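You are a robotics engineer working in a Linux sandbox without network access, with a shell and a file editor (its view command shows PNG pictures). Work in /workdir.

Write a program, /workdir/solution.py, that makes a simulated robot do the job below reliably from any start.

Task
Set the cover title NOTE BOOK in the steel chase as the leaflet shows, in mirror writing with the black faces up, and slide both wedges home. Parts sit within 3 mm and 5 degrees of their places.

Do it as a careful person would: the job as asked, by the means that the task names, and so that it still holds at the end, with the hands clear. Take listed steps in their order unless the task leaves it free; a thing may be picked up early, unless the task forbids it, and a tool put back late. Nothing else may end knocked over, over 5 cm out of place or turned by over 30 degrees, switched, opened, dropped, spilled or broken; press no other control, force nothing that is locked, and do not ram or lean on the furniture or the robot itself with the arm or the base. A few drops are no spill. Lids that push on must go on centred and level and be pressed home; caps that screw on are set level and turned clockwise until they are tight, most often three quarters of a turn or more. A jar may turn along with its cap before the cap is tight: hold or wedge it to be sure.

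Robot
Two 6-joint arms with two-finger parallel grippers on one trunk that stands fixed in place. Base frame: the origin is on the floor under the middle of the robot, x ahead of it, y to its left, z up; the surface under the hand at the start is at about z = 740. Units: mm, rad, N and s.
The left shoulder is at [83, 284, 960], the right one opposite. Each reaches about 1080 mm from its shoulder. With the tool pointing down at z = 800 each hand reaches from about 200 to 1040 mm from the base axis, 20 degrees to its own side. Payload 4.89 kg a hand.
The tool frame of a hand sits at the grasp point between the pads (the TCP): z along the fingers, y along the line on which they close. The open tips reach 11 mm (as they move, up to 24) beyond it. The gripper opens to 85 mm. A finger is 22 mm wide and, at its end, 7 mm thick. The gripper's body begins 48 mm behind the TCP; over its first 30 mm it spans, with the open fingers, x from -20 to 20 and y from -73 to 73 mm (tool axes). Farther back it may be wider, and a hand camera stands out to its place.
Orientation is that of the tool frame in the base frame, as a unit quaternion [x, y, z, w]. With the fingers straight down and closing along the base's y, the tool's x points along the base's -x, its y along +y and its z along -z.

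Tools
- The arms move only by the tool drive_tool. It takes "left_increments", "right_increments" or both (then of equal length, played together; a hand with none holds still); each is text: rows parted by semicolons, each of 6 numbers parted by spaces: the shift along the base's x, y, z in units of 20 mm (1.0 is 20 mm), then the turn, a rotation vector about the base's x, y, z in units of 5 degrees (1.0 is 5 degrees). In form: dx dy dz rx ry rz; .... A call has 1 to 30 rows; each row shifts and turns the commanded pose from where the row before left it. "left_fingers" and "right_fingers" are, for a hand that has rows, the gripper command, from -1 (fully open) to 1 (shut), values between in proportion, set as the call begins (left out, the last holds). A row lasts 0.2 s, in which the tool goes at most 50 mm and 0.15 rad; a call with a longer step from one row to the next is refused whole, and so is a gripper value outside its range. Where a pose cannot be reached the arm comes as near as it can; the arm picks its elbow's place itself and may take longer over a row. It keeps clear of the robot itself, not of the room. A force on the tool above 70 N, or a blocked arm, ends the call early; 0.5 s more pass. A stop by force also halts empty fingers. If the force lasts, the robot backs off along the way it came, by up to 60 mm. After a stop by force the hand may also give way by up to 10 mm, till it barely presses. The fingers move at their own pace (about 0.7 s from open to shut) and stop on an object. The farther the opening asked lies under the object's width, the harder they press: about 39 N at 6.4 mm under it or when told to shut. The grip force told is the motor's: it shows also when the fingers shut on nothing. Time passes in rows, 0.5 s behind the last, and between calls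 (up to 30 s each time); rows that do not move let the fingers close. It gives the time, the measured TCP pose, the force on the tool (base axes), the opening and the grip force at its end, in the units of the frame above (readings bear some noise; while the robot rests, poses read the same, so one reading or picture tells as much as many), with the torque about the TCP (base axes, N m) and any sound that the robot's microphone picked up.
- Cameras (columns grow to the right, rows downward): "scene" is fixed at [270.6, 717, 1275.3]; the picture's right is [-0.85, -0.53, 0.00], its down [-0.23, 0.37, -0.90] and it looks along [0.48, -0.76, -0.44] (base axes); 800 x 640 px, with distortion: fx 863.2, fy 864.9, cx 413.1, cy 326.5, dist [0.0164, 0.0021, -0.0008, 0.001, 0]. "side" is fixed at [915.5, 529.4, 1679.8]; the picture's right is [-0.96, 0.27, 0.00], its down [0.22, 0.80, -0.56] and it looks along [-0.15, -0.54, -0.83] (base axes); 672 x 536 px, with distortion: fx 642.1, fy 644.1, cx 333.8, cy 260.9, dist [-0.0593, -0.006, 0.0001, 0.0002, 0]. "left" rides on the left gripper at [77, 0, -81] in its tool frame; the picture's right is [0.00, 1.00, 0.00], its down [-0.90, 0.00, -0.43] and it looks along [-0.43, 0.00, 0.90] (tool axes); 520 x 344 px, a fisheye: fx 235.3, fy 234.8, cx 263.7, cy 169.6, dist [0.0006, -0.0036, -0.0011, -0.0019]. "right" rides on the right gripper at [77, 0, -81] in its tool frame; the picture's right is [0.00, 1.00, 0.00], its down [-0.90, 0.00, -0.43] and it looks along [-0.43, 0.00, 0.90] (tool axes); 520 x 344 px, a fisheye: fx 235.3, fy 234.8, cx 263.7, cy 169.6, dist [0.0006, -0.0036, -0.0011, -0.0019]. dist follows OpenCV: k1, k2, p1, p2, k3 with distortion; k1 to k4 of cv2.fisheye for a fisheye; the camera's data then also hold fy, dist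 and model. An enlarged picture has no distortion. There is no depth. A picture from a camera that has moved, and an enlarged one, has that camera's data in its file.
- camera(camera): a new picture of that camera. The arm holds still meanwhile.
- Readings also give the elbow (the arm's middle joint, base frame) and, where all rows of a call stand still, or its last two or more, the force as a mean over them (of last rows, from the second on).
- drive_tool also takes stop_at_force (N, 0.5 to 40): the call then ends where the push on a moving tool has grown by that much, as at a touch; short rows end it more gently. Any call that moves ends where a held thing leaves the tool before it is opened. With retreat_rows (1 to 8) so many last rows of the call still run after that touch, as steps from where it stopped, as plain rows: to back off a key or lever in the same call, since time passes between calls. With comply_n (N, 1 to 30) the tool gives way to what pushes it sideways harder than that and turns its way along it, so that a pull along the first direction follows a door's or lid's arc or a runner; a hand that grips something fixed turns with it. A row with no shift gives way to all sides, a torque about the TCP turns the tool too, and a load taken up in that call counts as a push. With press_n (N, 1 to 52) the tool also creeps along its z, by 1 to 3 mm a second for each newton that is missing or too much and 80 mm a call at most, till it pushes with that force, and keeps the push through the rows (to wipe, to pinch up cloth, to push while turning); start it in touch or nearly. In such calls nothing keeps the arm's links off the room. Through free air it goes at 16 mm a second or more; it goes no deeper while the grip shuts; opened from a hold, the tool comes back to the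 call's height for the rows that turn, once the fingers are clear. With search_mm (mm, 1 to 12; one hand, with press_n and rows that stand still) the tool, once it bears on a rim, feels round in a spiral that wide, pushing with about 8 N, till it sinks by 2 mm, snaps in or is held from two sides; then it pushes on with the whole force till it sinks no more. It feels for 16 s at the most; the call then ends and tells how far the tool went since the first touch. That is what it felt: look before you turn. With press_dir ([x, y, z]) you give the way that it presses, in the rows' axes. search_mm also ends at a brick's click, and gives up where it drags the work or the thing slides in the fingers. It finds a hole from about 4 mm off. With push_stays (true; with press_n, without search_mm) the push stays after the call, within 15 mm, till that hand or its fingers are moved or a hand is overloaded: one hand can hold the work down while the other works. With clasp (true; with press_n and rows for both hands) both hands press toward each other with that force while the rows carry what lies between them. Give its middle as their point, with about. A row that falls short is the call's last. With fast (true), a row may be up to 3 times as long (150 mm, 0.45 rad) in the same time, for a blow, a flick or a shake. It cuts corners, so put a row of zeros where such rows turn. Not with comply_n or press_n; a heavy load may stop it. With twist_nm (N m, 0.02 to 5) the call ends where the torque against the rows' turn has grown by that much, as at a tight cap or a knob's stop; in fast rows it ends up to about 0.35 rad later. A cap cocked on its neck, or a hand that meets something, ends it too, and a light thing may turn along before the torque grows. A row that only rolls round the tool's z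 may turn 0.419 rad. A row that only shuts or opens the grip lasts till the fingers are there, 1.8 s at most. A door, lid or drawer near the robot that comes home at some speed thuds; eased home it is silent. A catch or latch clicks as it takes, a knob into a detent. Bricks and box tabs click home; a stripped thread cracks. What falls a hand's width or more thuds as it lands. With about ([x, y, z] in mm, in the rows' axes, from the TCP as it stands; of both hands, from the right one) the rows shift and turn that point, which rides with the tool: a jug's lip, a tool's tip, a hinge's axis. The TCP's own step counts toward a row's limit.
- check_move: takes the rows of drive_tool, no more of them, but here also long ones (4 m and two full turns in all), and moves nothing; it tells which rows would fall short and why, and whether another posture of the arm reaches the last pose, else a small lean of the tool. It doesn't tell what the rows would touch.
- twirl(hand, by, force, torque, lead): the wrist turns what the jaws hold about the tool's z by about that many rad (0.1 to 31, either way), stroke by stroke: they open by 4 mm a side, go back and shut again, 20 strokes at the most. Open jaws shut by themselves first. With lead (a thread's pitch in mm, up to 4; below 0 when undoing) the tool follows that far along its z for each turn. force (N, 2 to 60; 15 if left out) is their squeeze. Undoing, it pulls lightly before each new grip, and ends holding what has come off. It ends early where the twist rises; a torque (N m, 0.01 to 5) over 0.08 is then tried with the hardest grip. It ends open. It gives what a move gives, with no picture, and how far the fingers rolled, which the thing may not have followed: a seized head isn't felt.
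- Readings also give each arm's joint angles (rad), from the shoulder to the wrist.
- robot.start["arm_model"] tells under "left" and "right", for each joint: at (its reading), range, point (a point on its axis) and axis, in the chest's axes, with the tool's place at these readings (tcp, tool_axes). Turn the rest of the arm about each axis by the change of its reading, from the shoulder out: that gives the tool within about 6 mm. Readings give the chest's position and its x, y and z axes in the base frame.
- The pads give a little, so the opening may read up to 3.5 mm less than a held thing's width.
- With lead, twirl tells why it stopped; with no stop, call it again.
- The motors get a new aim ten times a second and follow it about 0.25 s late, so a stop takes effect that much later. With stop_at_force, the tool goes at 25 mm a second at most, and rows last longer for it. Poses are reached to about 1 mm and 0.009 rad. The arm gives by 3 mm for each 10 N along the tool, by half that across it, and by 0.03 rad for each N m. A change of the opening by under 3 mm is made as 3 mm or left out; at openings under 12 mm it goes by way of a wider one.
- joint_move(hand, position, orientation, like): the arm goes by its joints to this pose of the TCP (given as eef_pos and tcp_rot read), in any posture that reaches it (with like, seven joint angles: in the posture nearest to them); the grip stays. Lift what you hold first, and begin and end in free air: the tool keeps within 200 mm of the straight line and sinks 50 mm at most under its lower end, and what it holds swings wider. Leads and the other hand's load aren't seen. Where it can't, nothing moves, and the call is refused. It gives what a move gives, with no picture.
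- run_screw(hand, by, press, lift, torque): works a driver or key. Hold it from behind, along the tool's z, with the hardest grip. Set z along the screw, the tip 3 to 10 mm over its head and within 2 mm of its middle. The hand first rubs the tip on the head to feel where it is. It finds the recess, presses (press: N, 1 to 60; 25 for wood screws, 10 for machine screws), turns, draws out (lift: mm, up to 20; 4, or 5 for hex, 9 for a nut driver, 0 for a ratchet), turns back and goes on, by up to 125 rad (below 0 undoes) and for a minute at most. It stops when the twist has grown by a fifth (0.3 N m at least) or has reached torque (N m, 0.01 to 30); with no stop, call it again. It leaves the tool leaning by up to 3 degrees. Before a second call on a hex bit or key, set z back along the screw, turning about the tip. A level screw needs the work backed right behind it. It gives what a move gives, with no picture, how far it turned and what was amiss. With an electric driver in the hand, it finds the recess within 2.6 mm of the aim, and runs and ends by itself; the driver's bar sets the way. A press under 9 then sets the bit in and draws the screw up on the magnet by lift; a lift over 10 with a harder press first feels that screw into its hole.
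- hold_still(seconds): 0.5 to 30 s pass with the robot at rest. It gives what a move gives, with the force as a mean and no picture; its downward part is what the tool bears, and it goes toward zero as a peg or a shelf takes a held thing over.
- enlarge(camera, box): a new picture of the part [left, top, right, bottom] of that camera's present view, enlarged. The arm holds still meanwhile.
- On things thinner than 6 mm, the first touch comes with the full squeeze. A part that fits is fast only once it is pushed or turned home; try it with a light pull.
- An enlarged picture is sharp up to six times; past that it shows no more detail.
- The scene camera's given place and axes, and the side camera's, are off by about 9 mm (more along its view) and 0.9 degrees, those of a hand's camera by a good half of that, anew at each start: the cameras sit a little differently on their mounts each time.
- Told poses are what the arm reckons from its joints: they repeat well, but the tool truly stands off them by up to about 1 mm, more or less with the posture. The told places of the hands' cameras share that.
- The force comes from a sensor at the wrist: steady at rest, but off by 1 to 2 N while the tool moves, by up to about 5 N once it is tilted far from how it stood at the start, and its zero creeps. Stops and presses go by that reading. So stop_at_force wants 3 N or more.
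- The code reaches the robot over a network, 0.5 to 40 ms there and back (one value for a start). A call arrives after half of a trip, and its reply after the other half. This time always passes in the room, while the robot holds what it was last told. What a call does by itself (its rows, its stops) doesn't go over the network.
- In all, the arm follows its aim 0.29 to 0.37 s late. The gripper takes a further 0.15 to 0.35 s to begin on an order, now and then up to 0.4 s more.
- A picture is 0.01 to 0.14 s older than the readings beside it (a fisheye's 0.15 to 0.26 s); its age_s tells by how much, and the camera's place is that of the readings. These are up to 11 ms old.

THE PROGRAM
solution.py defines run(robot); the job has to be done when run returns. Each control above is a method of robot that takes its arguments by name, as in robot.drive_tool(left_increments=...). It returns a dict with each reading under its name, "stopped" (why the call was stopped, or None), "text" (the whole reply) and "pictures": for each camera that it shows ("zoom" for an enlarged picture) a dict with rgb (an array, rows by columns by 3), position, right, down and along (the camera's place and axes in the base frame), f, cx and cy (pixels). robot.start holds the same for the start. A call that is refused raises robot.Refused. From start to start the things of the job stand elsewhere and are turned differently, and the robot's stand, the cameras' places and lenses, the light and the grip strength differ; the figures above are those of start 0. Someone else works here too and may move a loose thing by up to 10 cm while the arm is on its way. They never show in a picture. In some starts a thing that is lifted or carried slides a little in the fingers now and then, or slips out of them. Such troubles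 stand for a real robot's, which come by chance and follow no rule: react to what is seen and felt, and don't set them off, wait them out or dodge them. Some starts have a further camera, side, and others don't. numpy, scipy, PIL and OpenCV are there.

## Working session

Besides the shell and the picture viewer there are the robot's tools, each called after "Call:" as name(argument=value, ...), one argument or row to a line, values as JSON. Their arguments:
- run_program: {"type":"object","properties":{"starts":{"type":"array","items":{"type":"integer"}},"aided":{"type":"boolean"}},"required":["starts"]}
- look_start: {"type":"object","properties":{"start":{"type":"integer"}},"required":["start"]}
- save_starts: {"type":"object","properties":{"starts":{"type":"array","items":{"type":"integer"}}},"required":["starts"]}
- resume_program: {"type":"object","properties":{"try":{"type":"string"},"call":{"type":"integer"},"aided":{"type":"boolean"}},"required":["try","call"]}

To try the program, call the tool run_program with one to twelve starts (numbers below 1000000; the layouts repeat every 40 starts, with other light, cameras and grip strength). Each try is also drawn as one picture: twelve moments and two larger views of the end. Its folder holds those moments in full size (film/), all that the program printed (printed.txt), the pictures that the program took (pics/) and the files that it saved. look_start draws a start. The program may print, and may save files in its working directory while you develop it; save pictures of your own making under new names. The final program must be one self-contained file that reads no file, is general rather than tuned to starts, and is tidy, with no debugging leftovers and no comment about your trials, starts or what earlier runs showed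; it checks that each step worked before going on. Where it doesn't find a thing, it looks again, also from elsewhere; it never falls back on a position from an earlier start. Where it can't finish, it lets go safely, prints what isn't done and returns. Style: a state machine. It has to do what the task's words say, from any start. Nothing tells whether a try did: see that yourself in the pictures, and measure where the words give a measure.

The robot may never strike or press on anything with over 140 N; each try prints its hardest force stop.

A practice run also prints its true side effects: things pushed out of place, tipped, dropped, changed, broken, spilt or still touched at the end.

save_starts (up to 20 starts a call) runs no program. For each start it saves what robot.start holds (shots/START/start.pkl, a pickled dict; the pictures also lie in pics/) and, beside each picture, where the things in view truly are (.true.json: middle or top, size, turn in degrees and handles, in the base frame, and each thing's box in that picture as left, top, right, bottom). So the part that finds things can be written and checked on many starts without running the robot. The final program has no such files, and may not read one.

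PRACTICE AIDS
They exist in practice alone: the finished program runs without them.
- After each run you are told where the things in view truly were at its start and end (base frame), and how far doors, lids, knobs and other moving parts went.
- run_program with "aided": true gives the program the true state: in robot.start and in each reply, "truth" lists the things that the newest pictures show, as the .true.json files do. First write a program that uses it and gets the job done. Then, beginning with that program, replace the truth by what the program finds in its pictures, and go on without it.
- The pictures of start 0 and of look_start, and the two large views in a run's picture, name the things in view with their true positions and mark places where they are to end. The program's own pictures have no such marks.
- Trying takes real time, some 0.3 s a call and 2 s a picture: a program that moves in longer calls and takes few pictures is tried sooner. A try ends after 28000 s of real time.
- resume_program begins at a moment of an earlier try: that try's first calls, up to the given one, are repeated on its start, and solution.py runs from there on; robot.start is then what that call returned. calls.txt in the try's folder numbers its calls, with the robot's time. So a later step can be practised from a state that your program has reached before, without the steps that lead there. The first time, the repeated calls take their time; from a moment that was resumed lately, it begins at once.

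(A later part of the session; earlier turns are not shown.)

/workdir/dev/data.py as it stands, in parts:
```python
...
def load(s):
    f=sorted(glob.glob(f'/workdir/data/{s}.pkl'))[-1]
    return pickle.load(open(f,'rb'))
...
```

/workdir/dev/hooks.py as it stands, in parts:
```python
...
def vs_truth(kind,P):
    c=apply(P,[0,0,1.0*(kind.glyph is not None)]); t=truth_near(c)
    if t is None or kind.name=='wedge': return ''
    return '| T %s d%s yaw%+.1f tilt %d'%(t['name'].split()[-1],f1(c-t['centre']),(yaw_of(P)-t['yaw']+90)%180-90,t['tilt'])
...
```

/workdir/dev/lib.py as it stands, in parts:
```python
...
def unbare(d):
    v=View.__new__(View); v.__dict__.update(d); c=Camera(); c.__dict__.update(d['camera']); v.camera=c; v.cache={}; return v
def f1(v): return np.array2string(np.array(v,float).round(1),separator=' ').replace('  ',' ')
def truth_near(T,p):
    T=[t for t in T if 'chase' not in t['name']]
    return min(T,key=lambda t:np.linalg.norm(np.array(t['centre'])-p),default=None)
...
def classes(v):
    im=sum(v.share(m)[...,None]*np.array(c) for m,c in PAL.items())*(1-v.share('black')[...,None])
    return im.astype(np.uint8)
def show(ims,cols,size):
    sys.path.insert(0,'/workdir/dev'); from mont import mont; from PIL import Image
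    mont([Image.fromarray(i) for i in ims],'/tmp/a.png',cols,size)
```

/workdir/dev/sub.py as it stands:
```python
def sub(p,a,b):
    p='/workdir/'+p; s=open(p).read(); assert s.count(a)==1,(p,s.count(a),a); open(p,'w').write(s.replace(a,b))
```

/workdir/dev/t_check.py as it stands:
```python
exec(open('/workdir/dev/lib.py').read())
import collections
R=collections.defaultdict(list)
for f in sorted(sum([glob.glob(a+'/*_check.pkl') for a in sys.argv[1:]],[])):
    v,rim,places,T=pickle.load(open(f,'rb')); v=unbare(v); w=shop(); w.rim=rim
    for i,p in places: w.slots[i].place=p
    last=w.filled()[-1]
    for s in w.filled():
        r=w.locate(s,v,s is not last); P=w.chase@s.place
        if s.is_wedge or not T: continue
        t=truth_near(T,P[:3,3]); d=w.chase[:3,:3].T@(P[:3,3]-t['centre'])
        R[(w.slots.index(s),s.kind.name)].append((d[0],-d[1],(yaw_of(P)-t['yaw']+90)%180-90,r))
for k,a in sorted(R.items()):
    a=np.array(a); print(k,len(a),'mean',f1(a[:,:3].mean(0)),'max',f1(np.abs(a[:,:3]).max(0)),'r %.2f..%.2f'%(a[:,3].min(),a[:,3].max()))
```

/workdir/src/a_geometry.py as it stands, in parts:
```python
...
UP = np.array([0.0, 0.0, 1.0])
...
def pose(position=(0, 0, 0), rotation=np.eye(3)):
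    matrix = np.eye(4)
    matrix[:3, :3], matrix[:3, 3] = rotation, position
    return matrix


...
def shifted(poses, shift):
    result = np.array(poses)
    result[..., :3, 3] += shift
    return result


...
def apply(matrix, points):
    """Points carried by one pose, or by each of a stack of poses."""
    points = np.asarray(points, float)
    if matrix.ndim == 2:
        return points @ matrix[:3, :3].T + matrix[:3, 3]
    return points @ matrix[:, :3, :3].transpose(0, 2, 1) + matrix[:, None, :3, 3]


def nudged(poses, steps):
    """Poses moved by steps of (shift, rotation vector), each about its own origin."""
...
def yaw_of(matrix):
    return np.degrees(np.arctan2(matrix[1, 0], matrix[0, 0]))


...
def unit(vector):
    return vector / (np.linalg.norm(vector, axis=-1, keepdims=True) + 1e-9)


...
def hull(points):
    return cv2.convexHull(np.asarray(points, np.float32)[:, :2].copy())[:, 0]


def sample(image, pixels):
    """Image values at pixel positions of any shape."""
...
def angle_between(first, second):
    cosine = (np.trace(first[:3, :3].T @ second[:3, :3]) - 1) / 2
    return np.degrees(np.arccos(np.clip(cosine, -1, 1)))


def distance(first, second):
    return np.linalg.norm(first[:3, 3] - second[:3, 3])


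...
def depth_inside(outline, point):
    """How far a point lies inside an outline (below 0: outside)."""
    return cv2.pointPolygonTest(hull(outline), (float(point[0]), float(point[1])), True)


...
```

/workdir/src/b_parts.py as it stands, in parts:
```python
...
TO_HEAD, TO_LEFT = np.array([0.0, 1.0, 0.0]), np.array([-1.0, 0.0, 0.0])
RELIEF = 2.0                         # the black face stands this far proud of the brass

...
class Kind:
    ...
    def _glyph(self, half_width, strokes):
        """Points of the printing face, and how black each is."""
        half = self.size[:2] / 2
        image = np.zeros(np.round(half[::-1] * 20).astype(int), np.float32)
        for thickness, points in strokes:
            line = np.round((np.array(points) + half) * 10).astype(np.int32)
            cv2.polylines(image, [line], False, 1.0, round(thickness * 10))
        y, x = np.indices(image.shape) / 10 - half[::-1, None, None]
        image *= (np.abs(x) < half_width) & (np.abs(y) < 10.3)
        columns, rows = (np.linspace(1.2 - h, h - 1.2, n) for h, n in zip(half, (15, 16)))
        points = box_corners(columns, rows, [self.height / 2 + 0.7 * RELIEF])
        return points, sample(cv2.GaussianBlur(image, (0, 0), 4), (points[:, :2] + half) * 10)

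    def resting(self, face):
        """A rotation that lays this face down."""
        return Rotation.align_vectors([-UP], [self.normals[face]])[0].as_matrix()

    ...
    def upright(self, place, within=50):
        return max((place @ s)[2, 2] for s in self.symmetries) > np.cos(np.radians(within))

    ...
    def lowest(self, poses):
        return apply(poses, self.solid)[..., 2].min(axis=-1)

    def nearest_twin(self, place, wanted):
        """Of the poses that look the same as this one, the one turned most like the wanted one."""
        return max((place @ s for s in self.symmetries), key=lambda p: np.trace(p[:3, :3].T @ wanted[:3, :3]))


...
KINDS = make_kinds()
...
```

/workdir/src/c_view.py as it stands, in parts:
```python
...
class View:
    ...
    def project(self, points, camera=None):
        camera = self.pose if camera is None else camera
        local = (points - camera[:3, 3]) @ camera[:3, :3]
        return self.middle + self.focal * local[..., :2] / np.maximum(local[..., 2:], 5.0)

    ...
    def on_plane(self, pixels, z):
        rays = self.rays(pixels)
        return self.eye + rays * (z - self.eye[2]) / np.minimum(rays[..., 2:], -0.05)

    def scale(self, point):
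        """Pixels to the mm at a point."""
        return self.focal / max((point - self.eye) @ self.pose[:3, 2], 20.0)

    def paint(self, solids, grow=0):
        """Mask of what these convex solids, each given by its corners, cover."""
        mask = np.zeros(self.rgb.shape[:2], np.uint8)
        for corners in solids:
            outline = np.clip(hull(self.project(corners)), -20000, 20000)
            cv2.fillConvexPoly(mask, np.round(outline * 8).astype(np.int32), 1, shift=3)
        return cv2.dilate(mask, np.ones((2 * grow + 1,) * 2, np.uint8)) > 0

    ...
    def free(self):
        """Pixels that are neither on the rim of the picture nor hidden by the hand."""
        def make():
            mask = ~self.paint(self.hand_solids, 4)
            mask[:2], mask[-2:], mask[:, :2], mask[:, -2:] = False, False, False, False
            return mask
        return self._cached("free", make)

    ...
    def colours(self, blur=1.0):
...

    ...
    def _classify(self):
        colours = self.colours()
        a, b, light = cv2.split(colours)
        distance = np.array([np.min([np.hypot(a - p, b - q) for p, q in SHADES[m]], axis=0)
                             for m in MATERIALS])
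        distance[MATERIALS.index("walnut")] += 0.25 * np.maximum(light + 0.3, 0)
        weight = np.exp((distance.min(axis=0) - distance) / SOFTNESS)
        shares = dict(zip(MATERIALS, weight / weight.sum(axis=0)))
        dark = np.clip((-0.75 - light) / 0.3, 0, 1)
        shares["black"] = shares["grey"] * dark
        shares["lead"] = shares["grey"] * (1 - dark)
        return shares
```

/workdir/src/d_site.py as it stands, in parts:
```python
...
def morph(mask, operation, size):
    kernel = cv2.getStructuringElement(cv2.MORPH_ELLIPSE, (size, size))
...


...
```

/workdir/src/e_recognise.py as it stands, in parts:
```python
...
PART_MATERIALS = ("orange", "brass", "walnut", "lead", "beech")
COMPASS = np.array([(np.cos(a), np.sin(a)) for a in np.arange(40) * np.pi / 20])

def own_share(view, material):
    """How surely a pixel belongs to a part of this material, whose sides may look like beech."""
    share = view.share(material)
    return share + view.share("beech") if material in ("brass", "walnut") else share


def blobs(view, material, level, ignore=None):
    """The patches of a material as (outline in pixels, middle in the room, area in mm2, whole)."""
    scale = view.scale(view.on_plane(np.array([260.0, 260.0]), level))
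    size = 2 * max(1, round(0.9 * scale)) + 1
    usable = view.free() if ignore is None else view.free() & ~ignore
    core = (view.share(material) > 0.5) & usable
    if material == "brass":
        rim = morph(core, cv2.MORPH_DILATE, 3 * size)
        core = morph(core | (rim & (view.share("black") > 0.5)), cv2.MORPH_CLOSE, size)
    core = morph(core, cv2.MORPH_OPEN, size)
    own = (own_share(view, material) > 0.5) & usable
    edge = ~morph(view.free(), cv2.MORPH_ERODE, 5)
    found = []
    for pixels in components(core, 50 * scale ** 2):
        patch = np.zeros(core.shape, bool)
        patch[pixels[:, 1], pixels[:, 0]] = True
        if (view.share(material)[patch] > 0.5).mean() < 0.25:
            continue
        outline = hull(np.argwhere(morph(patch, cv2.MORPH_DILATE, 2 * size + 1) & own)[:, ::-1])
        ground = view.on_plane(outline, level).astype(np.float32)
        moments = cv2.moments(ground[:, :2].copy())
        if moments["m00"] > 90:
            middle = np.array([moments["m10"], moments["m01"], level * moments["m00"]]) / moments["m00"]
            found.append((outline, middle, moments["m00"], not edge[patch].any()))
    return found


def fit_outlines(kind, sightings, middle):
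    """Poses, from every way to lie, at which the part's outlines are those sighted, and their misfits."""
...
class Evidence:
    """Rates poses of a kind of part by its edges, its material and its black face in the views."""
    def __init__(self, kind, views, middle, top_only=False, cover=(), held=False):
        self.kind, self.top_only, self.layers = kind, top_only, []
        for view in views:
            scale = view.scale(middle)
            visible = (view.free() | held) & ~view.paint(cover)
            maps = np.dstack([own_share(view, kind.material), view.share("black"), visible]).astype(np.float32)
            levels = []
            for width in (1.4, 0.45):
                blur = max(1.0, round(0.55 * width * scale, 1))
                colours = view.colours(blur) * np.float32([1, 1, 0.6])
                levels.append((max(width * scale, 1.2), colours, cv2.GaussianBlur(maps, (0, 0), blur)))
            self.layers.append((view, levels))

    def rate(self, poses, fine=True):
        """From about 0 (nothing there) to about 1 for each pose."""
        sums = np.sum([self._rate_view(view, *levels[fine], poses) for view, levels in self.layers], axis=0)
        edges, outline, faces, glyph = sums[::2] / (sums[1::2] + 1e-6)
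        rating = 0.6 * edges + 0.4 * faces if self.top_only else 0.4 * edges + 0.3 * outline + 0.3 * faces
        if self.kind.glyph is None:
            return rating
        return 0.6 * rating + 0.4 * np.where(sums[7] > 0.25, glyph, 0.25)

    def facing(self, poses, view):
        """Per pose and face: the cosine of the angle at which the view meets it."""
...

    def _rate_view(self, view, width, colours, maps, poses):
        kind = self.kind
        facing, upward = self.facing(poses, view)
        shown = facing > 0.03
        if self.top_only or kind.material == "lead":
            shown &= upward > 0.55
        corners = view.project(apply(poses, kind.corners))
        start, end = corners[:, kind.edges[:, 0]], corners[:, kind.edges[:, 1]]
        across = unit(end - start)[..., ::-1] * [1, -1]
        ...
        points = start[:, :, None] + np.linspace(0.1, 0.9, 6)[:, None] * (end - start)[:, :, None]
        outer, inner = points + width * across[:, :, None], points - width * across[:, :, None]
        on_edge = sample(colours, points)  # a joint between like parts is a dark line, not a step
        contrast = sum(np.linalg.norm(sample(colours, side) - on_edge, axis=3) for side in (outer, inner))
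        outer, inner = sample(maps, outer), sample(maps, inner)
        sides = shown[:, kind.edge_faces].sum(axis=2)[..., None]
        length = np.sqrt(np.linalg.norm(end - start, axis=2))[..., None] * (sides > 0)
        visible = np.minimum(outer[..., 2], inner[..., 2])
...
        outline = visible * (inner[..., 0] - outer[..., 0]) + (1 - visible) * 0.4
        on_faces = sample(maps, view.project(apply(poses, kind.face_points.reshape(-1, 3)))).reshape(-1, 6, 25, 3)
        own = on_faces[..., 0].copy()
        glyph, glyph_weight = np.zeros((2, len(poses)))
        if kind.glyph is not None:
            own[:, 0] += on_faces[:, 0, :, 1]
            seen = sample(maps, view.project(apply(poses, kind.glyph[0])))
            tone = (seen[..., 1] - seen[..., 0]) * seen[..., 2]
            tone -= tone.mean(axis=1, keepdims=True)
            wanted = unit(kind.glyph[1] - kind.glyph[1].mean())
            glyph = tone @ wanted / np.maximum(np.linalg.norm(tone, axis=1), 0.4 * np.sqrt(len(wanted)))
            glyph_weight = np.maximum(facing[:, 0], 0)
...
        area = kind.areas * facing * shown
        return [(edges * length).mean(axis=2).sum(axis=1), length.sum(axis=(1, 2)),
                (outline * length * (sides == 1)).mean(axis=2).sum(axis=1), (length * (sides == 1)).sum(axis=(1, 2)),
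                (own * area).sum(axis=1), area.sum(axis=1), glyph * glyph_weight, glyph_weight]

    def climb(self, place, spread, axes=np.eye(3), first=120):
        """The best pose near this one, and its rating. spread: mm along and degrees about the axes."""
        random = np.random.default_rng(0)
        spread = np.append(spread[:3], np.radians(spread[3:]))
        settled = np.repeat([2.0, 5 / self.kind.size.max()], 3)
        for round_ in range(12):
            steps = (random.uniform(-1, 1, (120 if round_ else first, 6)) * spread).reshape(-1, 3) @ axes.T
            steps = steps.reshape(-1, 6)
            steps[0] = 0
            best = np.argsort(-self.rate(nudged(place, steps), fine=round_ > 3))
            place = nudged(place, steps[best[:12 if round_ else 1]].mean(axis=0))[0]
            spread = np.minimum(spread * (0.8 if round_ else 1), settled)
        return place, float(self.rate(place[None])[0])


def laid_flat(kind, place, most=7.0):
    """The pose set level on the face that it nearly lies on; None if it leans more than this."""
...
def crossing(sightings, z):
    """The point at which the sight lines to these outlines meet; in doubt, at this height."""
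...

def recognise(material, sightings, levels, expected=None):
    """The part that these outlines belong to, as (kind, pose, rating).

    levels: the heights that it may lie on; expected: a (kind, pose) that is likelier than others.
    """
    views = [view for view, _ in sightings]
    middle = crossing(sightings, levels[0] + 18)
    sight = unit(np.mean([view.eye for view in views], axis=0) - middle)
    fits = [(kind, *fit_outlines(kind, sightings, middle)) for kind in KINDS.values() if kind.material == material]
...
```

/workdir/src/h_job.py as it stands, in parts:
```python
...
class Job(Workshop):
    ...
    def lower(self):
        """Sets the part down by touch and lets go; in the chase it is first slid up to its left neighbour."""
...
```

```bash
cd /workdir; cp -r src /tmp/src_v1; python3 - <<'E'
import sys; sys.path.insert(0,'/workdir/dev')
from sub import sub
# ---- colours
sub('src/c_view.py',"""        shares["lead"] = shares["grey"] * (1 - dark)
""","""        shares["lead"] = shares["grey"] * (1 - dark)
        shares["dark brown"] = shares["board"] * np.clip((-0.9 - light) / 0.3, 0, 1) * (a > -0.06)
""")
sub('src/e_recognise.py',"""    \"\"\"How surely a pixel belongs to a part of this material, whose sides may look like beech.\"\"\"
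    share = view.share(material)
    return share + view.share("beech") if material in ("brass", "walnut") else share
""","""    \"\"\"How surely a pixel belongs to a part of this material, whose shaded sides may look like another.\"\"\"
    return sum(view.share(shade) for shade in (material, *LOOKALIKES.get(material, ())))
""")
sub('src/e_recognise.py',"""COMPASS = ""","""LOOKALIKES = {"brass": ("beech",), "walnut": ("beech", "dark brown")}
COMPASS = """)
# ---- glyph by brightness
sub('src/e_recognise.py',"""maps = np.dstack([own_share(view, kind.material), view.share("black"), visible]).astype(np.float32)""",
"""maps = np.dstack([own_share(view, kind.material), view.colours()[..., 2], visible]).astype(np.float32)""")
sub('src/e_recognise.py',"""        own = on_faces[..., 0].copy()
        glyph, glyph_weight = np.zeros((2, len(poses)))
        if kind.glyph is not None:
            own[:, 0] += on_faces[:, 0, :, 1]
            seen = sample(maps, view.project(apply(poses, kind.glyph[0])))
            tone = (seen[..., 1] - seen[..., 0]) * seen[..., 2]
            tone -= tone.mean(axis=1, keepdims=True)
            wanted = unit(kind.glyph[1] - kind.glyph[1].mean())
            glyph = tone @ wanted / np.maximum(np.linalg.norm(tone, axis=1), 0.4 * np.sqrt(len(wanted)))
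            glyph_weight = np.maximum(facing[:, 0], 0)
        own = (own * on_faces[..., 2] + (1 - on_faces[..., 2]) * (0.85 if self.top_only else 0.5)).mean(axis=2)
""","""        own = self._shown(on_faces[..., 0], on_faces[..., 2]).mean(axis=2)
        glyph, glyph_weight = np.zeros((2, len(poses)))
        if kind.glyph is not None:
            points, black = kind.glyph
            brass, light, visible = sample(maps, view.project(apply(poses, points))).transpose(2, 0, 1)
            own[:, 0] = self._shown(brass, visible) @ (1 - black) / (1 - black).sum()
            tone = visible * ((light * visible).sum(axis=1, keepdims=True) / (visible.sum(axis=1, keepdims=True) + 1e-6) - light)
            glyph = tone @ unit(black - black.mean()) / np.maximum(np.linalg.norm(tone, axis=1), 0.2 * np.sqrt(len(black)))
            glyph_weight = np.maximum(facing[:, 0], 0)
""")
sub('src/e_recognise.py',"""        edges = visible * np.minimum(1.3 * contrast / (contrast + 0.1), 1) + (1 - visible) * (0.85 if self.top_only else 0.4)
        outline = visible * (inner[..., 0] - outer[..., 0]) + (1 - visible) * 0.4
""","""        edges = self._shown(np.minimum(1.3 * contrast / (contrast + 0.1), 1), visible)
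        outline = self._shown(inner[..., 0] - outer[..., 0], visible)
""")
sub('src/e_recognise.py',"""    def _rate_view(self""","""    def _shown(self, values, visible):
        \"\"\"Ratings of points, with a middling one for those that are hidden.\"\"\"
        return visible * values + (1 - visible) * (0.85 if self.top_only else 0.45)

    def _rate_view(self""")
sub('src/e_recognise.py',"np.where(sums[7] > 0.25, glyph, 0.25)","np.where(sums[7] > 0.25, glyph, 0.35)")
sub('src/e_recognise.py',"""        outline = hull(np.argwhere(morph(patch, cv2.MORPH_DILATE, 2 * size + 1) & own)[:, ::-1])
""","""        for _ in range(20 if material == "walnut" else 2):
            patch |= morph(patch, cv2.MORPH_DILATE, size) & own
        outline = hull(np.argwhere(patch)[:, ::-1])
""")
sub('src/e_recognise.py',"""    own = (own_share(view, material) > 0.5) & usable
""","""    own = morph((own_share(view, material) > 0.5) & usable, cv2.MORPH_OPEN, size)
""")
E
python3 dev/t_check.py runs/012_start8 runs/013_start0 runs/013_start5 runs/013_start29 runs/013_start16
```

```text
(0, 'bar') 97 mean [-0.2 -0.5 -0. ] max [1.1 1.5 0.7] r 0.89..0.99
(1, 'block') 92 mean [-0.4 0.1 -0.2] max [1.3 1.6 1.1] r 0.86..0.99
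(2, 'spacer') 87 mean [-0.2 -0.4 -0.1] max [1.1 1.7 1.3] r 0.91..0.99
(3, 'E') 81 mean [ 0.2 -0.1 -1.2] max [1.1 1.6 3.3] r 0.90..0.96
(4, 'T') 76 mean [-0. -0.1 -0.2] max [1.1 1. 1.1] r 0.90..0.97
(5, 'O') 71 mean [-0.1 -0.1 -1.1] max [1.2 1.3 5.3] r 0.91..0.96
(6, 'N') 66 mean [ 0.2 0. -0.7] max [1.3 1. 2.1] r 0.89..0.95
(7, 'rule') 60 mean [-0.3 -0.1 -0.2] max [1.2 1.1 0.8] r 0.92..0.97
(8, 'spacer') 51 mean [-0.3 0.2 -0.4] max [1.2 1.7 1.3] r 0.88..0.97
(9, 'K') 43 mean [ 0.1 -0.2 -0.2] max [1.3 0.9 0.8] r 0.94..0.98
(10, 'O') 39 mean [ 0.2 -0.2 -0.2] max [1.1 1. 2.2] r 0.93..0.97
(11, 'O') 35 mean [ 0. -0.3 -0.4] max [1.3 1.1 4.9] r 0.92..0.97
(12, 'B') 28 mean [ 0. -0.3 -0.7] max [1. 1.2 2.5] r 0.86..0.95
(13, 'short stick') 23 mean [-0.3 0.2 -0.3] max [1.2 1.5 1.1] r 0.93..0.98
(14, 'long stick') 13 mean [-0.4 0.2 -0.5] max [1.2 0.6 1. ] r 0.95..0.98
```

```bash
cd /workdir; python3 - <<'E'
import sys,re; sys.path.insert(0,'/workdir/dev')
from sub import sub
s=open('src/e_recognise.py').read()
i=s.index('def recognise(')
s=s[:i]+'''def guesses_by_outline(material, sightings, z):
    """For each kind of this material, the poses at which it would show these outlines."""
    middle = crossing(sightings, z)
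    fits = [(kind, *fit_outlines(kind, sightings, middle)) for kind in KINDS.values() if kind.material == material]
    least = min(misfit.min() for _, _, misfit in fits)
    return [(kind, poses[misfit < least + 0.9]) for kind, poses, misfit in fits]


def guesses_by_trial(material, views, outline, levels, cover):
    """For each kind of this material, poses all over an outline at which its corners fall on the material."""
    random = np.random.default_rng(0)
    masks = [morph((own_share(v, material) + v.share("black") > 0.4) | ~v.free() | v.paint(cover), cv2.MORPH_CLOSE, 9)
             .astype(np.float32) for v in views]
    low, high = outline[:, :2].min(axis=0), outline[:, :2].max(axis=0)
    guesses = []
    for kind in (kind for kind in KINDS.values() if kind.material == material):
        count = int(np.clip(np.prod(high - low) * kind.size.max() * len(levels) / len(kind.symmetries), 2e4, 4e5))
        lying = np.array([pose(rotation=kind.resting(face)) for face in range(6)])
        poses = shifted(lying, -np.outer(kind.lowest(lying), UP))[random.integers(6, size=count)]
        poses = nudged(poses, np.column_stack([random.uniform(low, high, (count, 2)), random.choice(levels, count),
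                                               np.outer(random.uniform(0, 2 * np.pi, count), UP)]))
        for view, mask in zip(views, masks):
            corners = apply(poses, kind.corners - 2 * np.sign(kind.corners))
            poses = poses[(sample(mask, view.project(corners)) > 0.5).sum(axis=1) >= (4 if material == "lead" else 8)]
        guesses.append((kind, poses[:40000]))
    return guesses


def recognise(guesses, views, levels, cover, expected=None):
    """The best (kind, pose, rating) that can be made of these guesses.

    levels: the heights that the part may lie on; cover: the solids of other parts;
    expected: a (kind, pose) that is likelier than others.
    """
    def hovering(kind, place):
        return min(kind.lowest(place) - levels, key=abs)

    def odds(kind, place):
        likely = expected is not None and kind is expected[0] \\
            and angle_between(kind.nearest_twin(place, expected[1]), expected[1]) < 15
        return 0.04 * kind.upright(place) + 0.04 * likely - 0.02 * np.clip(abs(hovering(kind, place)) - 1, 0, 5)

    rated = []
    for kind, poses in guesses:
        if len(poses):
            evidence = Evidence(kind, views, poses[0, :3, 3], cover=cover)
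            ratings = np.concatenate([evidence.rate(poses[i:i + 2000], fine=False) for i in range(0, len(poses), 2000)])
            rated += [(ratings[i] + odds(kind, poses[i]), evidence, poses[i]) for i in np.argsort(-ratings)[:60]]
    tried, results = [], [(-1, None, None, 0.0)]
    for _, evidence, place in sorted(rated, key=lambda g: -g[0]):
        kind, swing = evidence.kind, 150 / evidence.kind.size.max()
        if len(tried) == 7 or any(k is kind and angle_between(kind.nearest_twin(place, p), p) < 12
                                  and distance(place, p) < 5 for k, p in tried):
            continue
        tried.append((kind, place))
        place, rating = evidence.climb(place, (1.2, 1.2, 1.2, swing, swing, swing))
        level = laid_flat(kind, place)
        if level is not None:
            level, level_rating = evidence.climb(level, (0.8, 0.8, 0.8, 0, 0, 0.4 * swing))
            if level_rating > rating - 0.04:
                place, rating = level, level_rating
        results.append((rating + odds(kind, place), kind, place, rating))
    _, kind, place, rating = max(results, key=lambda r: r[0])
    if kind is not None and abs(hovering(kind, place)) < 4:
        sight = unit(np.mean([view.eye for view in views], axis=0) - place[:3, 3])
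        place = shifted(place, -sight * hovering(kind, place) / sight[2])
    return kind, place, rating
'''
open('src/e_recognise.py','w').write(s)
E
cat > dev/t_rec.py <<'E'
# old-format rec pickles: (m,[(view,outline)],levels,expected,truth)
exec(open('/workdir/dev/lib.py').read())
import time,multiprocessing as mp
cv2.setNumThreads(1)
def one(f):
    m,S,lv,e,T=pickle.load(open(f,'rb'))[:5]; S=[(unbare(v),o) for v,o in S]; V=[v for v,_ in S]
    S2=[]
    for v,o in S:
        b=max(blobs(v,m,lv[0]+20),key=lambda b:depth_inside(b[0],o.mean(0)),default=None)
        S2.append((v,o if b is None else b[0]))
    t0=time.time()
    if 'trial' in sys.argv:
        g=guesses_by_trial(m,V,V[0].on_plane(S2[0][1],crossing(S2,lv[0]+18)[2]),lv,[])
    else: g=guesses_by_outline(m,S2,lv[0]+18)
    k,P,r=recognise(g,V,lv,[]); dt=time.time()-t0
    if k is None: return f,m,None
    c=apply(P,[0,0,1.0*(k.glyph is not None)]); t=truth_near(T,c)
    tilt=np.degrees(np.arccos(np.clip(P[2,2],-1,1)))
    if t is None or k.name=='wedge': return f,k.name,r,tilt,None,dt
    return f,k.name,r,tilt,(t['name'],c-t['centre'],(yaw_of(P)-t['yaw']+90)%180-90,t['tilt']),dt,sum(len(p) for _,p in g)
fs=[]
for a in sys.argv[1:]:
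    if ':' in a: run,n=a.split(':'); fs+=[f for f in sorted(glob.glob('/workdir/runs/%s/*_rec.pkl'%run)) if int(f.split('/')[-1].split('_')[0])<int(n)]
if 'trial' in sys.argv: fs=fs[::3]
import collections; R=collections.defaultdict(list)
with mp.Pool(2) as p:
    for x in p.imap(one,fs):
        if x[2] is None: print(x); continue
        f,n,r,tilt,t,dt=x[:6]; bad=False
        if t:
            bad=t[0].split()[-1].lower()!=n.split()[-1].lower() or np.abs(t[1][:2]).max()>1.8 or (t[3]<30 and abs(t[2])>2.5) or min(abs(tilt-t[3]),abs(180-tilt-t[3]))>5 or (n.endswith('stick') and abs(tilt-t[3])>5)
        if bad or r<0.66: print(f[14:],n,'r%.2f tilt %.0f'%(r,tilt),t and (t[0],f1(t[1]),round(t[2],1),t[3]),'BAD'*bad,x[6:])
        if not bad: R[n].append((r,dt))
for n,a in R.items(): a=np.array(a); print(n,len(a),'r',f1(np.percentile(a[:,0],[0,10,50])*100),'t %.1f'%a[:,1].mean())
E
time python3 dev/t_rec.py 012_start8:700 013_start0:700 013_start5:600 013_start29:480 013_start27:720 013_start25:330
```

```text
013_start27/457_rec.pkl K r0.65 tilt 90 ('brass letter o', '[ 2.3 -0.4 1.8]', np.float64(5.5), 90) BAD (224,)
013_start25/226_rec.pkl rule r0.62 tilt 90 ('brass line rule', '[ 0.5 -0.4 1.2]', np.float64(0.2), 90)  (16,)
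013_start25/228_rec.pkl rule r0.63 tilt 90 ('brass line rule', '[0.5 0.1 1.2]', np.float64(0.3), 90)  (22,)Traceback (most recent call last):
  File "/workdir/dev/t_rec.py", line 32, in <module>
    if bad or r<0.66: print(f[14:],n,'r%.2f tilt %.0f'%(r,tilt),t and (t[0],f1(t[1]),round(t[2],1),t[3]),'BAD'*bad,x[6:])
                                                                                                         ~~~~~^~~~
TypeError: can't multiply sequence by non-int of type 'numpy.bool'

real	1m27.270s
user	2m47.141s
sys	0m5.676s
```

```bash
cd /workdir; sed -i "s/'BAD'\*bad/'BAD'*int(bad)/" dev/t_rec.py; export OMP_NUM_THREADS=1 OPENBLAS_NUM_THREADS=1; time python3 dev/t_rec.py 012_start8:700 013_start0:700 013_start5:600 013_start29:480 013_start27:720 013_start25:330 | cut -c1-150
python3 - <<'E'
exec(open('/workdir/dev/lib.py').read())
ims=[]
for f in ['013_start27/457_rec','013_start0/182_rec','013_start0/197_rec']:
    m,S,lv,e,T=pickle.load(open('runs/%s.pkl'%f,'rb')); ims+=[unbare(s[0]).rgb for s in S]
show(ims,6,260)
E
```

```text
013_start27/457_rec.pkl K r0.65 tilt 90 ('brass letter o', '[ 2.3 -0.4 1.8]', np.float64(5.5), 90) BAD (224,)
013_start25/226_rec.pkl rule r0.62 tilt 90 ('brass line rule', '[ 0.5 -0.4 1.2]', np.float64(0.2), 90)  (16,)
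013_start25/228_rec.pkl rule r0.63 tilt 90 ('brass line rule', '[0.5 0.1 1.2]', np.float64(0.3), 90)  (22,)
013_start25/230_rec.pkl rule r0.63 tilt 96 ('brass line rule', '[-0.1 -0.4 2.6]', np.float64(-0.1), 90) BAD (18,)
013_start25/244_rec.pkl rule r0.65 tilt 90 ('brass line rule', '[-0.4 0.  1.2]', np.float64(-0.2), 90)  (18,)
013_start25/258_rec.pkl rule r0.66 tilt 90 ('brass line rule', '[-2.4 0.3 1.2]', np.float64(-0.0), 90) BAD (26,)
013_start25/260_rec.pkl rule r0.64 tilt 90 ('brass line rule', '[-0.3 0.1 1.2]', np.float64(0.0), 90)  (18,)
013_start25/264_rec.pkl rule r0.60 tilt 90 ('brass line rule', '[0.2 0. 1.2]', np.float64(0.6), 90)  (26,)
013_start25/268_rec.pkl rule r0.61 tilt 92 ('brass line rule', '[ 0.2 -0.1 2. ]', np.float64(0.4), 90)  (16,)
013_start25/298_rec.pkl rule r0.67 tilt 90 ('brass line rule', '[-2.2 0.2 1.2]', np.float64(0.1), 90) BAD (26,)
013_start25/300_rec.pkl rule r0.64 tilt 90 ('brass line rule', '[0.2 0.1 1.2]', np.float64(0.1), 90)  (20,)
013_start25/304_rec.pkl rule r0.57 tilt 120 ('brass line rule', '[-0.2 -0.2 6.9]', np.float64(-0.2), 90) BAD (26,)
013_start25/320_rec.pkl rule r0.67 tilt 90 ('brass line rule', '[-2.8 -0.2 1.2]', np.float64(0.1), 90) BAD (26,)
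bar 7 r [75.7 76.9 80.2] t 0.3
block 11 r [74.3 78.7 85.1] t 0.2
spacer 14 r [85.1 89.6 91.6] t 0.2
O 36 r [73.3 85.4 90.9] t 1.4
K 11 r [83.8 87.5 90.7] t 1.4
E 9 r [75.3 76.3 87.4] t 1.4
T 10 r [79.2 88.6 92.6] t 1.5
N 12 r [69.6 75.1 86.8] t 1.3
rule 12 r [60.2 61.1 64.9] t 0.7
B 14 r [82.3 83.3 87.7] t 1.4
short stick 9 r [72.4 72.7 75.7] t 0.3
long stick 8 r [69.9 70.7 73. ] t 0.3
wedge 12 r [75.9 82.3 84.8] t 0.5
real	1m30.127s
user	2m53.299s
sys	0m5.037s
```

View /tmp/a.png

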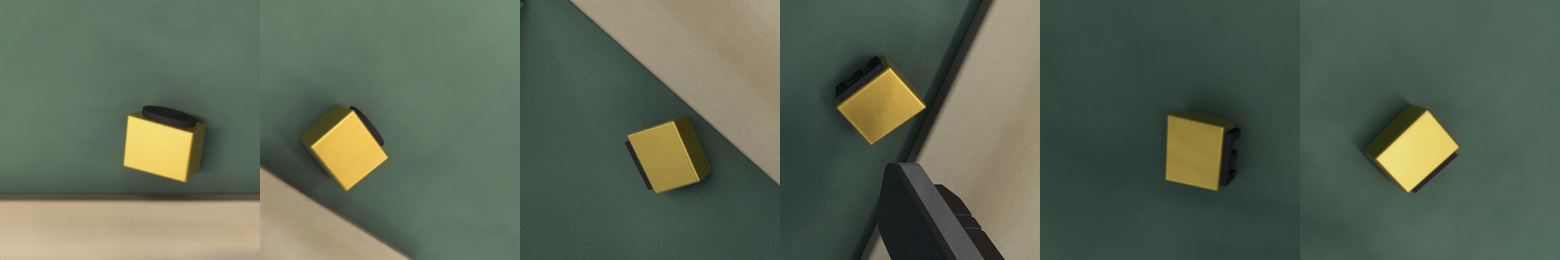

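```bash
cd /workdir; python3 - <<'E'
exec(open('/workdir/dev/lib.py').read())
ims=[];cl=[]
for f,ii in [('013_start27/457_rec',(0,1)),('013_start25/264_rec',(0,1,2,3))]:
    m,S,lv,e,T=pickle.load(open('runs/%s.pkl'%f,'rb'))
    for i in ii:
        v=unbare(S[i][0]); o=S[i][1]; c=o.mean(0).astype(int); h=110 if 'start27' in f else 70
        c=np.clip(c,h,520-h); sl=np.s_[c[1]-h:c[1]+h,c[0]-h:c[0]+h]
        ims.append(cv2.resize(v.rgb[sl],(260,260))); cl.append(cv2.resize(classes(v)[sl],(260,260)))
        if 'start25' in f:
            x,y=o.mean(0).astype(int); d=unit(cv2.fitLine(o,cv2.DIST_L2,0,0.01,0.01)[:2,0]); n=np.array([-d[1],d[0]])
            pr=sample(v.colours(),(o.mean(0)+np.outer(np.arange(-58,59,4),n))[None])[0]
            if i<2: print('scale %.1f'%v.scale(np.array([848,-380,749.])),'\n',(pr.T*10).round().astype(int))
show(ims+cl,6,260)
E
```

```text
scale 2.8 
 [[  0   0  -1  -2  -4  -5  -3  -2   1   1   1   1   1   1   1   1   1   1
    1   1   1   1   1   1   0  -1  -3  -4  -3  -3]
 [  0   0   0   0   1   1   1   0  -5  -6  -6  -6  -6  -6  -6  -6  -6  -6
   -6  -6  -6  -6  -5  -5  -2   2   1   1   1   1]
 [ -3 -11 -17 -20 -22 -20 -15  -9  -1   0   0   0   0   0   0   0   0   0
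    0   0   0   0  -1  -3 -17 -14 -19 -15  -7  -6]]
scale 2.8 
 [[  0   0   0  -2  -3  -2  -2   0   1   1   1   1   1   1   1   1   1   1
    1   1   1   1   1   0  -2  -3  -3  -3  -3  -3]
 [  0   0   0   1   1   1   1  -4  -5  -5  -5  -5  -5  -5  -6  -6  -6  -5
   -5  -6  -6  -5  -5   0   2   1   1   1   1   1]
 [  0   0  -5 -18 -16  -9  -8  -2   3   3   3   2   2   2   2   2   2   2
    2   2   2   1  -1 -12 -13  -8  -5  -4  -4  -4]]
```

View /tmp/a.png

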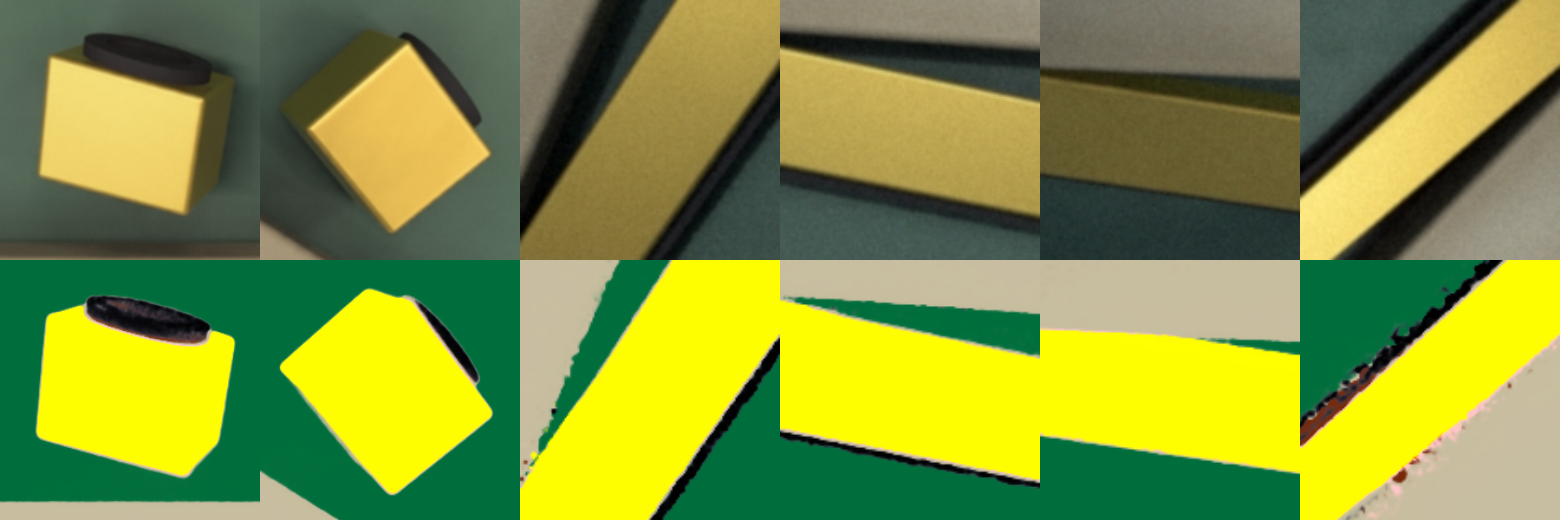

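```bash
cd /workdir; python3 - <<'E'
import sys,re; sys.path.insert(0,'/workdir/dev')
from sub import sub
sub('src/b_parts.py',"RELIEF = 2.0 ","RELIEF = 3.0 ")
sub('src/b_parts.py',"[self.height / 2 + 0.7 * RELIEF])","[self.height / 2 + 0.7 * RELIEF])")
sub('src/c_view.py',"""shares["black"] = shares["grey"] * dark
""","""shares["black"] = (shares["grey"] + shares["walnut"] * (light < -1.1)) * dark
""")
sub('src/e_recognise.py',"""maps = np.dstack([own_share(view, kind.material), view.colours()[..., 2], visible]).astype(np.float32)""",
"""maps = np.float32(np.dstack([own_share(view, kind.material), view.colours()[..., 2], visible, view.share("black")]))""")
sub('src/e_recognise.py',"reshape(-1, 6, 25, 3)","reshape(-1, 6, 25, 4)")
s=open('src/e_recognise.py').read()
a=s.index("            points, black = kind.glyph"); b=s.index("        area = kind.areas * facing * shown")
s=s[:a]+"""            own[:, 0], glyph = self._rate_glyph(sample(maps, view.project(apply(poses, kind.glyph[0]))), facing[:, 0])
            glyph_weight = np.clip(0.4 + 4 * facing[:, 0], 0, 1)
"""+s[b:]
s=s.replace('''    def climb(self''','''    def _rate_glyph(self, samples, facing):
        """How brassy the shoulder is, and how well the black face fits: by its pattern, or seen edge on by its colour."""
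        wanted = self.kind.glyph[1]
        brass, light, visible, black = samples.transpose(2, 0, 1)
        tone = visible * (np.average(light, 1, visible + 1e-6)[:, None] - light)
        pattern = tone @ unit(wanted - wanted.mean()) / np.maximum(np.linalg.norm(tone, axis=1), 0.2 * len(wanted) ** 0.5)
        edge_on = np.clip((0.7 - facing) / 0.2, 0, 1)
        colour = np.minimum(1.2 * np.average(self._shown(black, visible), 1, wanted), 0.9)
        shoulder = np.average(self._shown(np.minimum(brass + black * edge_on[:, None], 1), visible), 1, 1 - wanted)
        return shoulder, pattern + edge_on * (colour - pattern)

    def climb(self''')
open('src/e_recognise.py','w').write(s)
E
sed -i 's/1.0\*(k.glyph/1.5*(k.glyph/' dev/t_rec.py; sed -i 's/1.0\*(kind.glyph/1.5*(kind.glyph/' dev/hooks.py
export OMP_NUM_THREADS=1 OPENBLAS_NUM_THREADS=1; time python3 dev/t_rec.py 012_start8:700 013_start0:700 013_start5:600 013_start29:480 013_start27:720 013_start25:330 | cut -c1-150;  python3 dev/t_rec.py trial 013_start0:700 013_start29:480 013_start27:720 013_start25:330 | cut -c1-150
```

```text
013_start0/182_rec.pkl E r0.82 tilt 104 ('brass letter e', '[-1.3 1.5 3.4]', np.float64(24.8), 90) BAD (246,)
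013_start25/264_rec.pkl rule r0.85 tilt 98 ('brass line rule', '[-0.2 0.1 3.2]', np.float64(-0.1), 90) BAD (26,)
bar 7 r [75.7 76.9 80.2] t 0.3
block 11 r [74.3 78.7 85.1] t 0.2
spacer 14 r [85.1 89.6 91.6] t 0.2
O 37 r [74.1 83.9 89.9] t 1.7
K 11 r [83.2 86.7 89.4] t 1.5
E 8 r [85. 85.6 86.3] t 1.6
T 10 r [78.7 87.2 91.2] t 1.7
N 12 r [79.9 80.7 86.5] t 1.6
rule 16 r [83.6 84.5 86.2] t 0.9
B 14 r [80.3 82. 85.7] t 1.7
short stick 9 r [72.4 72.7 75.7] t 0.4
long stick 8 r [69.9 70.7 73. ] t 0.3
wedge 12 r [75.9 82.3 84.8] t 0.5
013_start0/051_rec.pkl bar r0.60 tilt 90 ('long beech bar', '[ 3.5 -3.4 -8.9]', np.float64(2.8), 12) BAD (1311,)
013_start0/182_rec.pkl E r0.81 tilt 106 ('brass letter e', '[-1.5 1.5 3.6]', np.float64(26.1), 90) BAD (2190,)
013_start0/545_rec.pkl long stick r0.40 tilt 90 ('short tapered stick', '[-28.8 -14.7  6.5]', np.float64(87.9), 10) BAD (134,)
013_start0/581_rec.pkl long stick r0.35 tilt 90 ('short tapered stick', '[27.6 15. 63.1]', np.float64(-33.2), 10) BAD (69,)
013_start29/139_rec.pkl B r0.67 tilt 0 ('brass letter e', '[0.9 0.3 1.2]', np.float64(0.2), 0) BAD (123,)
013_start29/213_rec.pkl T r0.67 tilt 84 ('brass letter n', '[-1.8 1.9 5.3]', np.float64(87.1), 0) BAD (6412,)
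013_start29/334_rec.pkl K r0.67 tilt 83 ('brass letter k', '[ 0.5 -0.9 3.6]', np.float64(85.0), 0) BAD (3240,)
013_start29/472_rec.pkl short stick r0.59 tilt 0 ('long tapered stick', '[-20.6 -19.2  1.2]', np.float64(89.4), 0) BAD (2265,)
013_start27/523_rec.pkl long stick r0.40 tilt 90 ('short tapered stick', '[-18.8 -17.5 58.9]', np.float64(-70.9), 21) BAD (12,)
013_start25/244_rec.pkl rule r0.56 tilt 90 ('brass line rule', '[ 5.7 47.4 1.2]', np.float64(0.3), 90) BAD (278,)
('/workdir/runs/013_start25/264_rec.pkl', 'brass', None)
('/workdir/runs/013_start25/304_rec.pkl', 'brass', None)
spacer 1 r [92.5 92.5 92.5] t 0.9
T 3 r [88.2 88.6 90.5] t 2.0
O 6 r [88. 88.9 90.2] t 2.1
N 5 r [80. 82.4 87.1] t 2.3
K 3 r [88.8 89. 90. ] t 1.9
B 3 r [72.5 74.2 81. ] t 1.9
bar 2 r [75.7 76.4 79.1] t 1.2
block 2 r [72.6 73.8 78.7] t 2.9
wedge 2 r [82.4 82.4 82.6] t 0.3
rule 1 r [85.6 85.6 85.6] t 2.7
real	1m43.050s
user	3m16.986s
sys	0m6.510s
```

```bash
cd /workdir && wc -l src/*.py dev/*.py
```

```text
   118 src/a_geometry.py
   163 src/b_parts.py
   127 src/c_view.py
   207 src/d_site.py
   247 src/e_recognise.py
   233 src/f_arm.py
   169 src/g_grips.py
   563 src/h_job.py
    35 dev/base.py
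     9 dev/build.py
    36 dev/chroma.py
    50 dev/collect.py
     9 dev/data.py
    40 dev/exp1.py
    20 dev/exp2.py
   124 dev/hooks.py
     9 dev/lg.py
    27 dev/lib.py
    15 dev/lstat.py
    14 dev/mont.py
    13 dev/pic.py
    23 dev/rect.py
     2 dev/sub.py
    11 dev/summ.py
    14 dev/t_check.py
    14 dev/t_num.py
    34 dev/t_rec.py
    24 dev/t_site.py
    14 dev/t_wedge.py
    37 dev/vt.py
  2401 total
```

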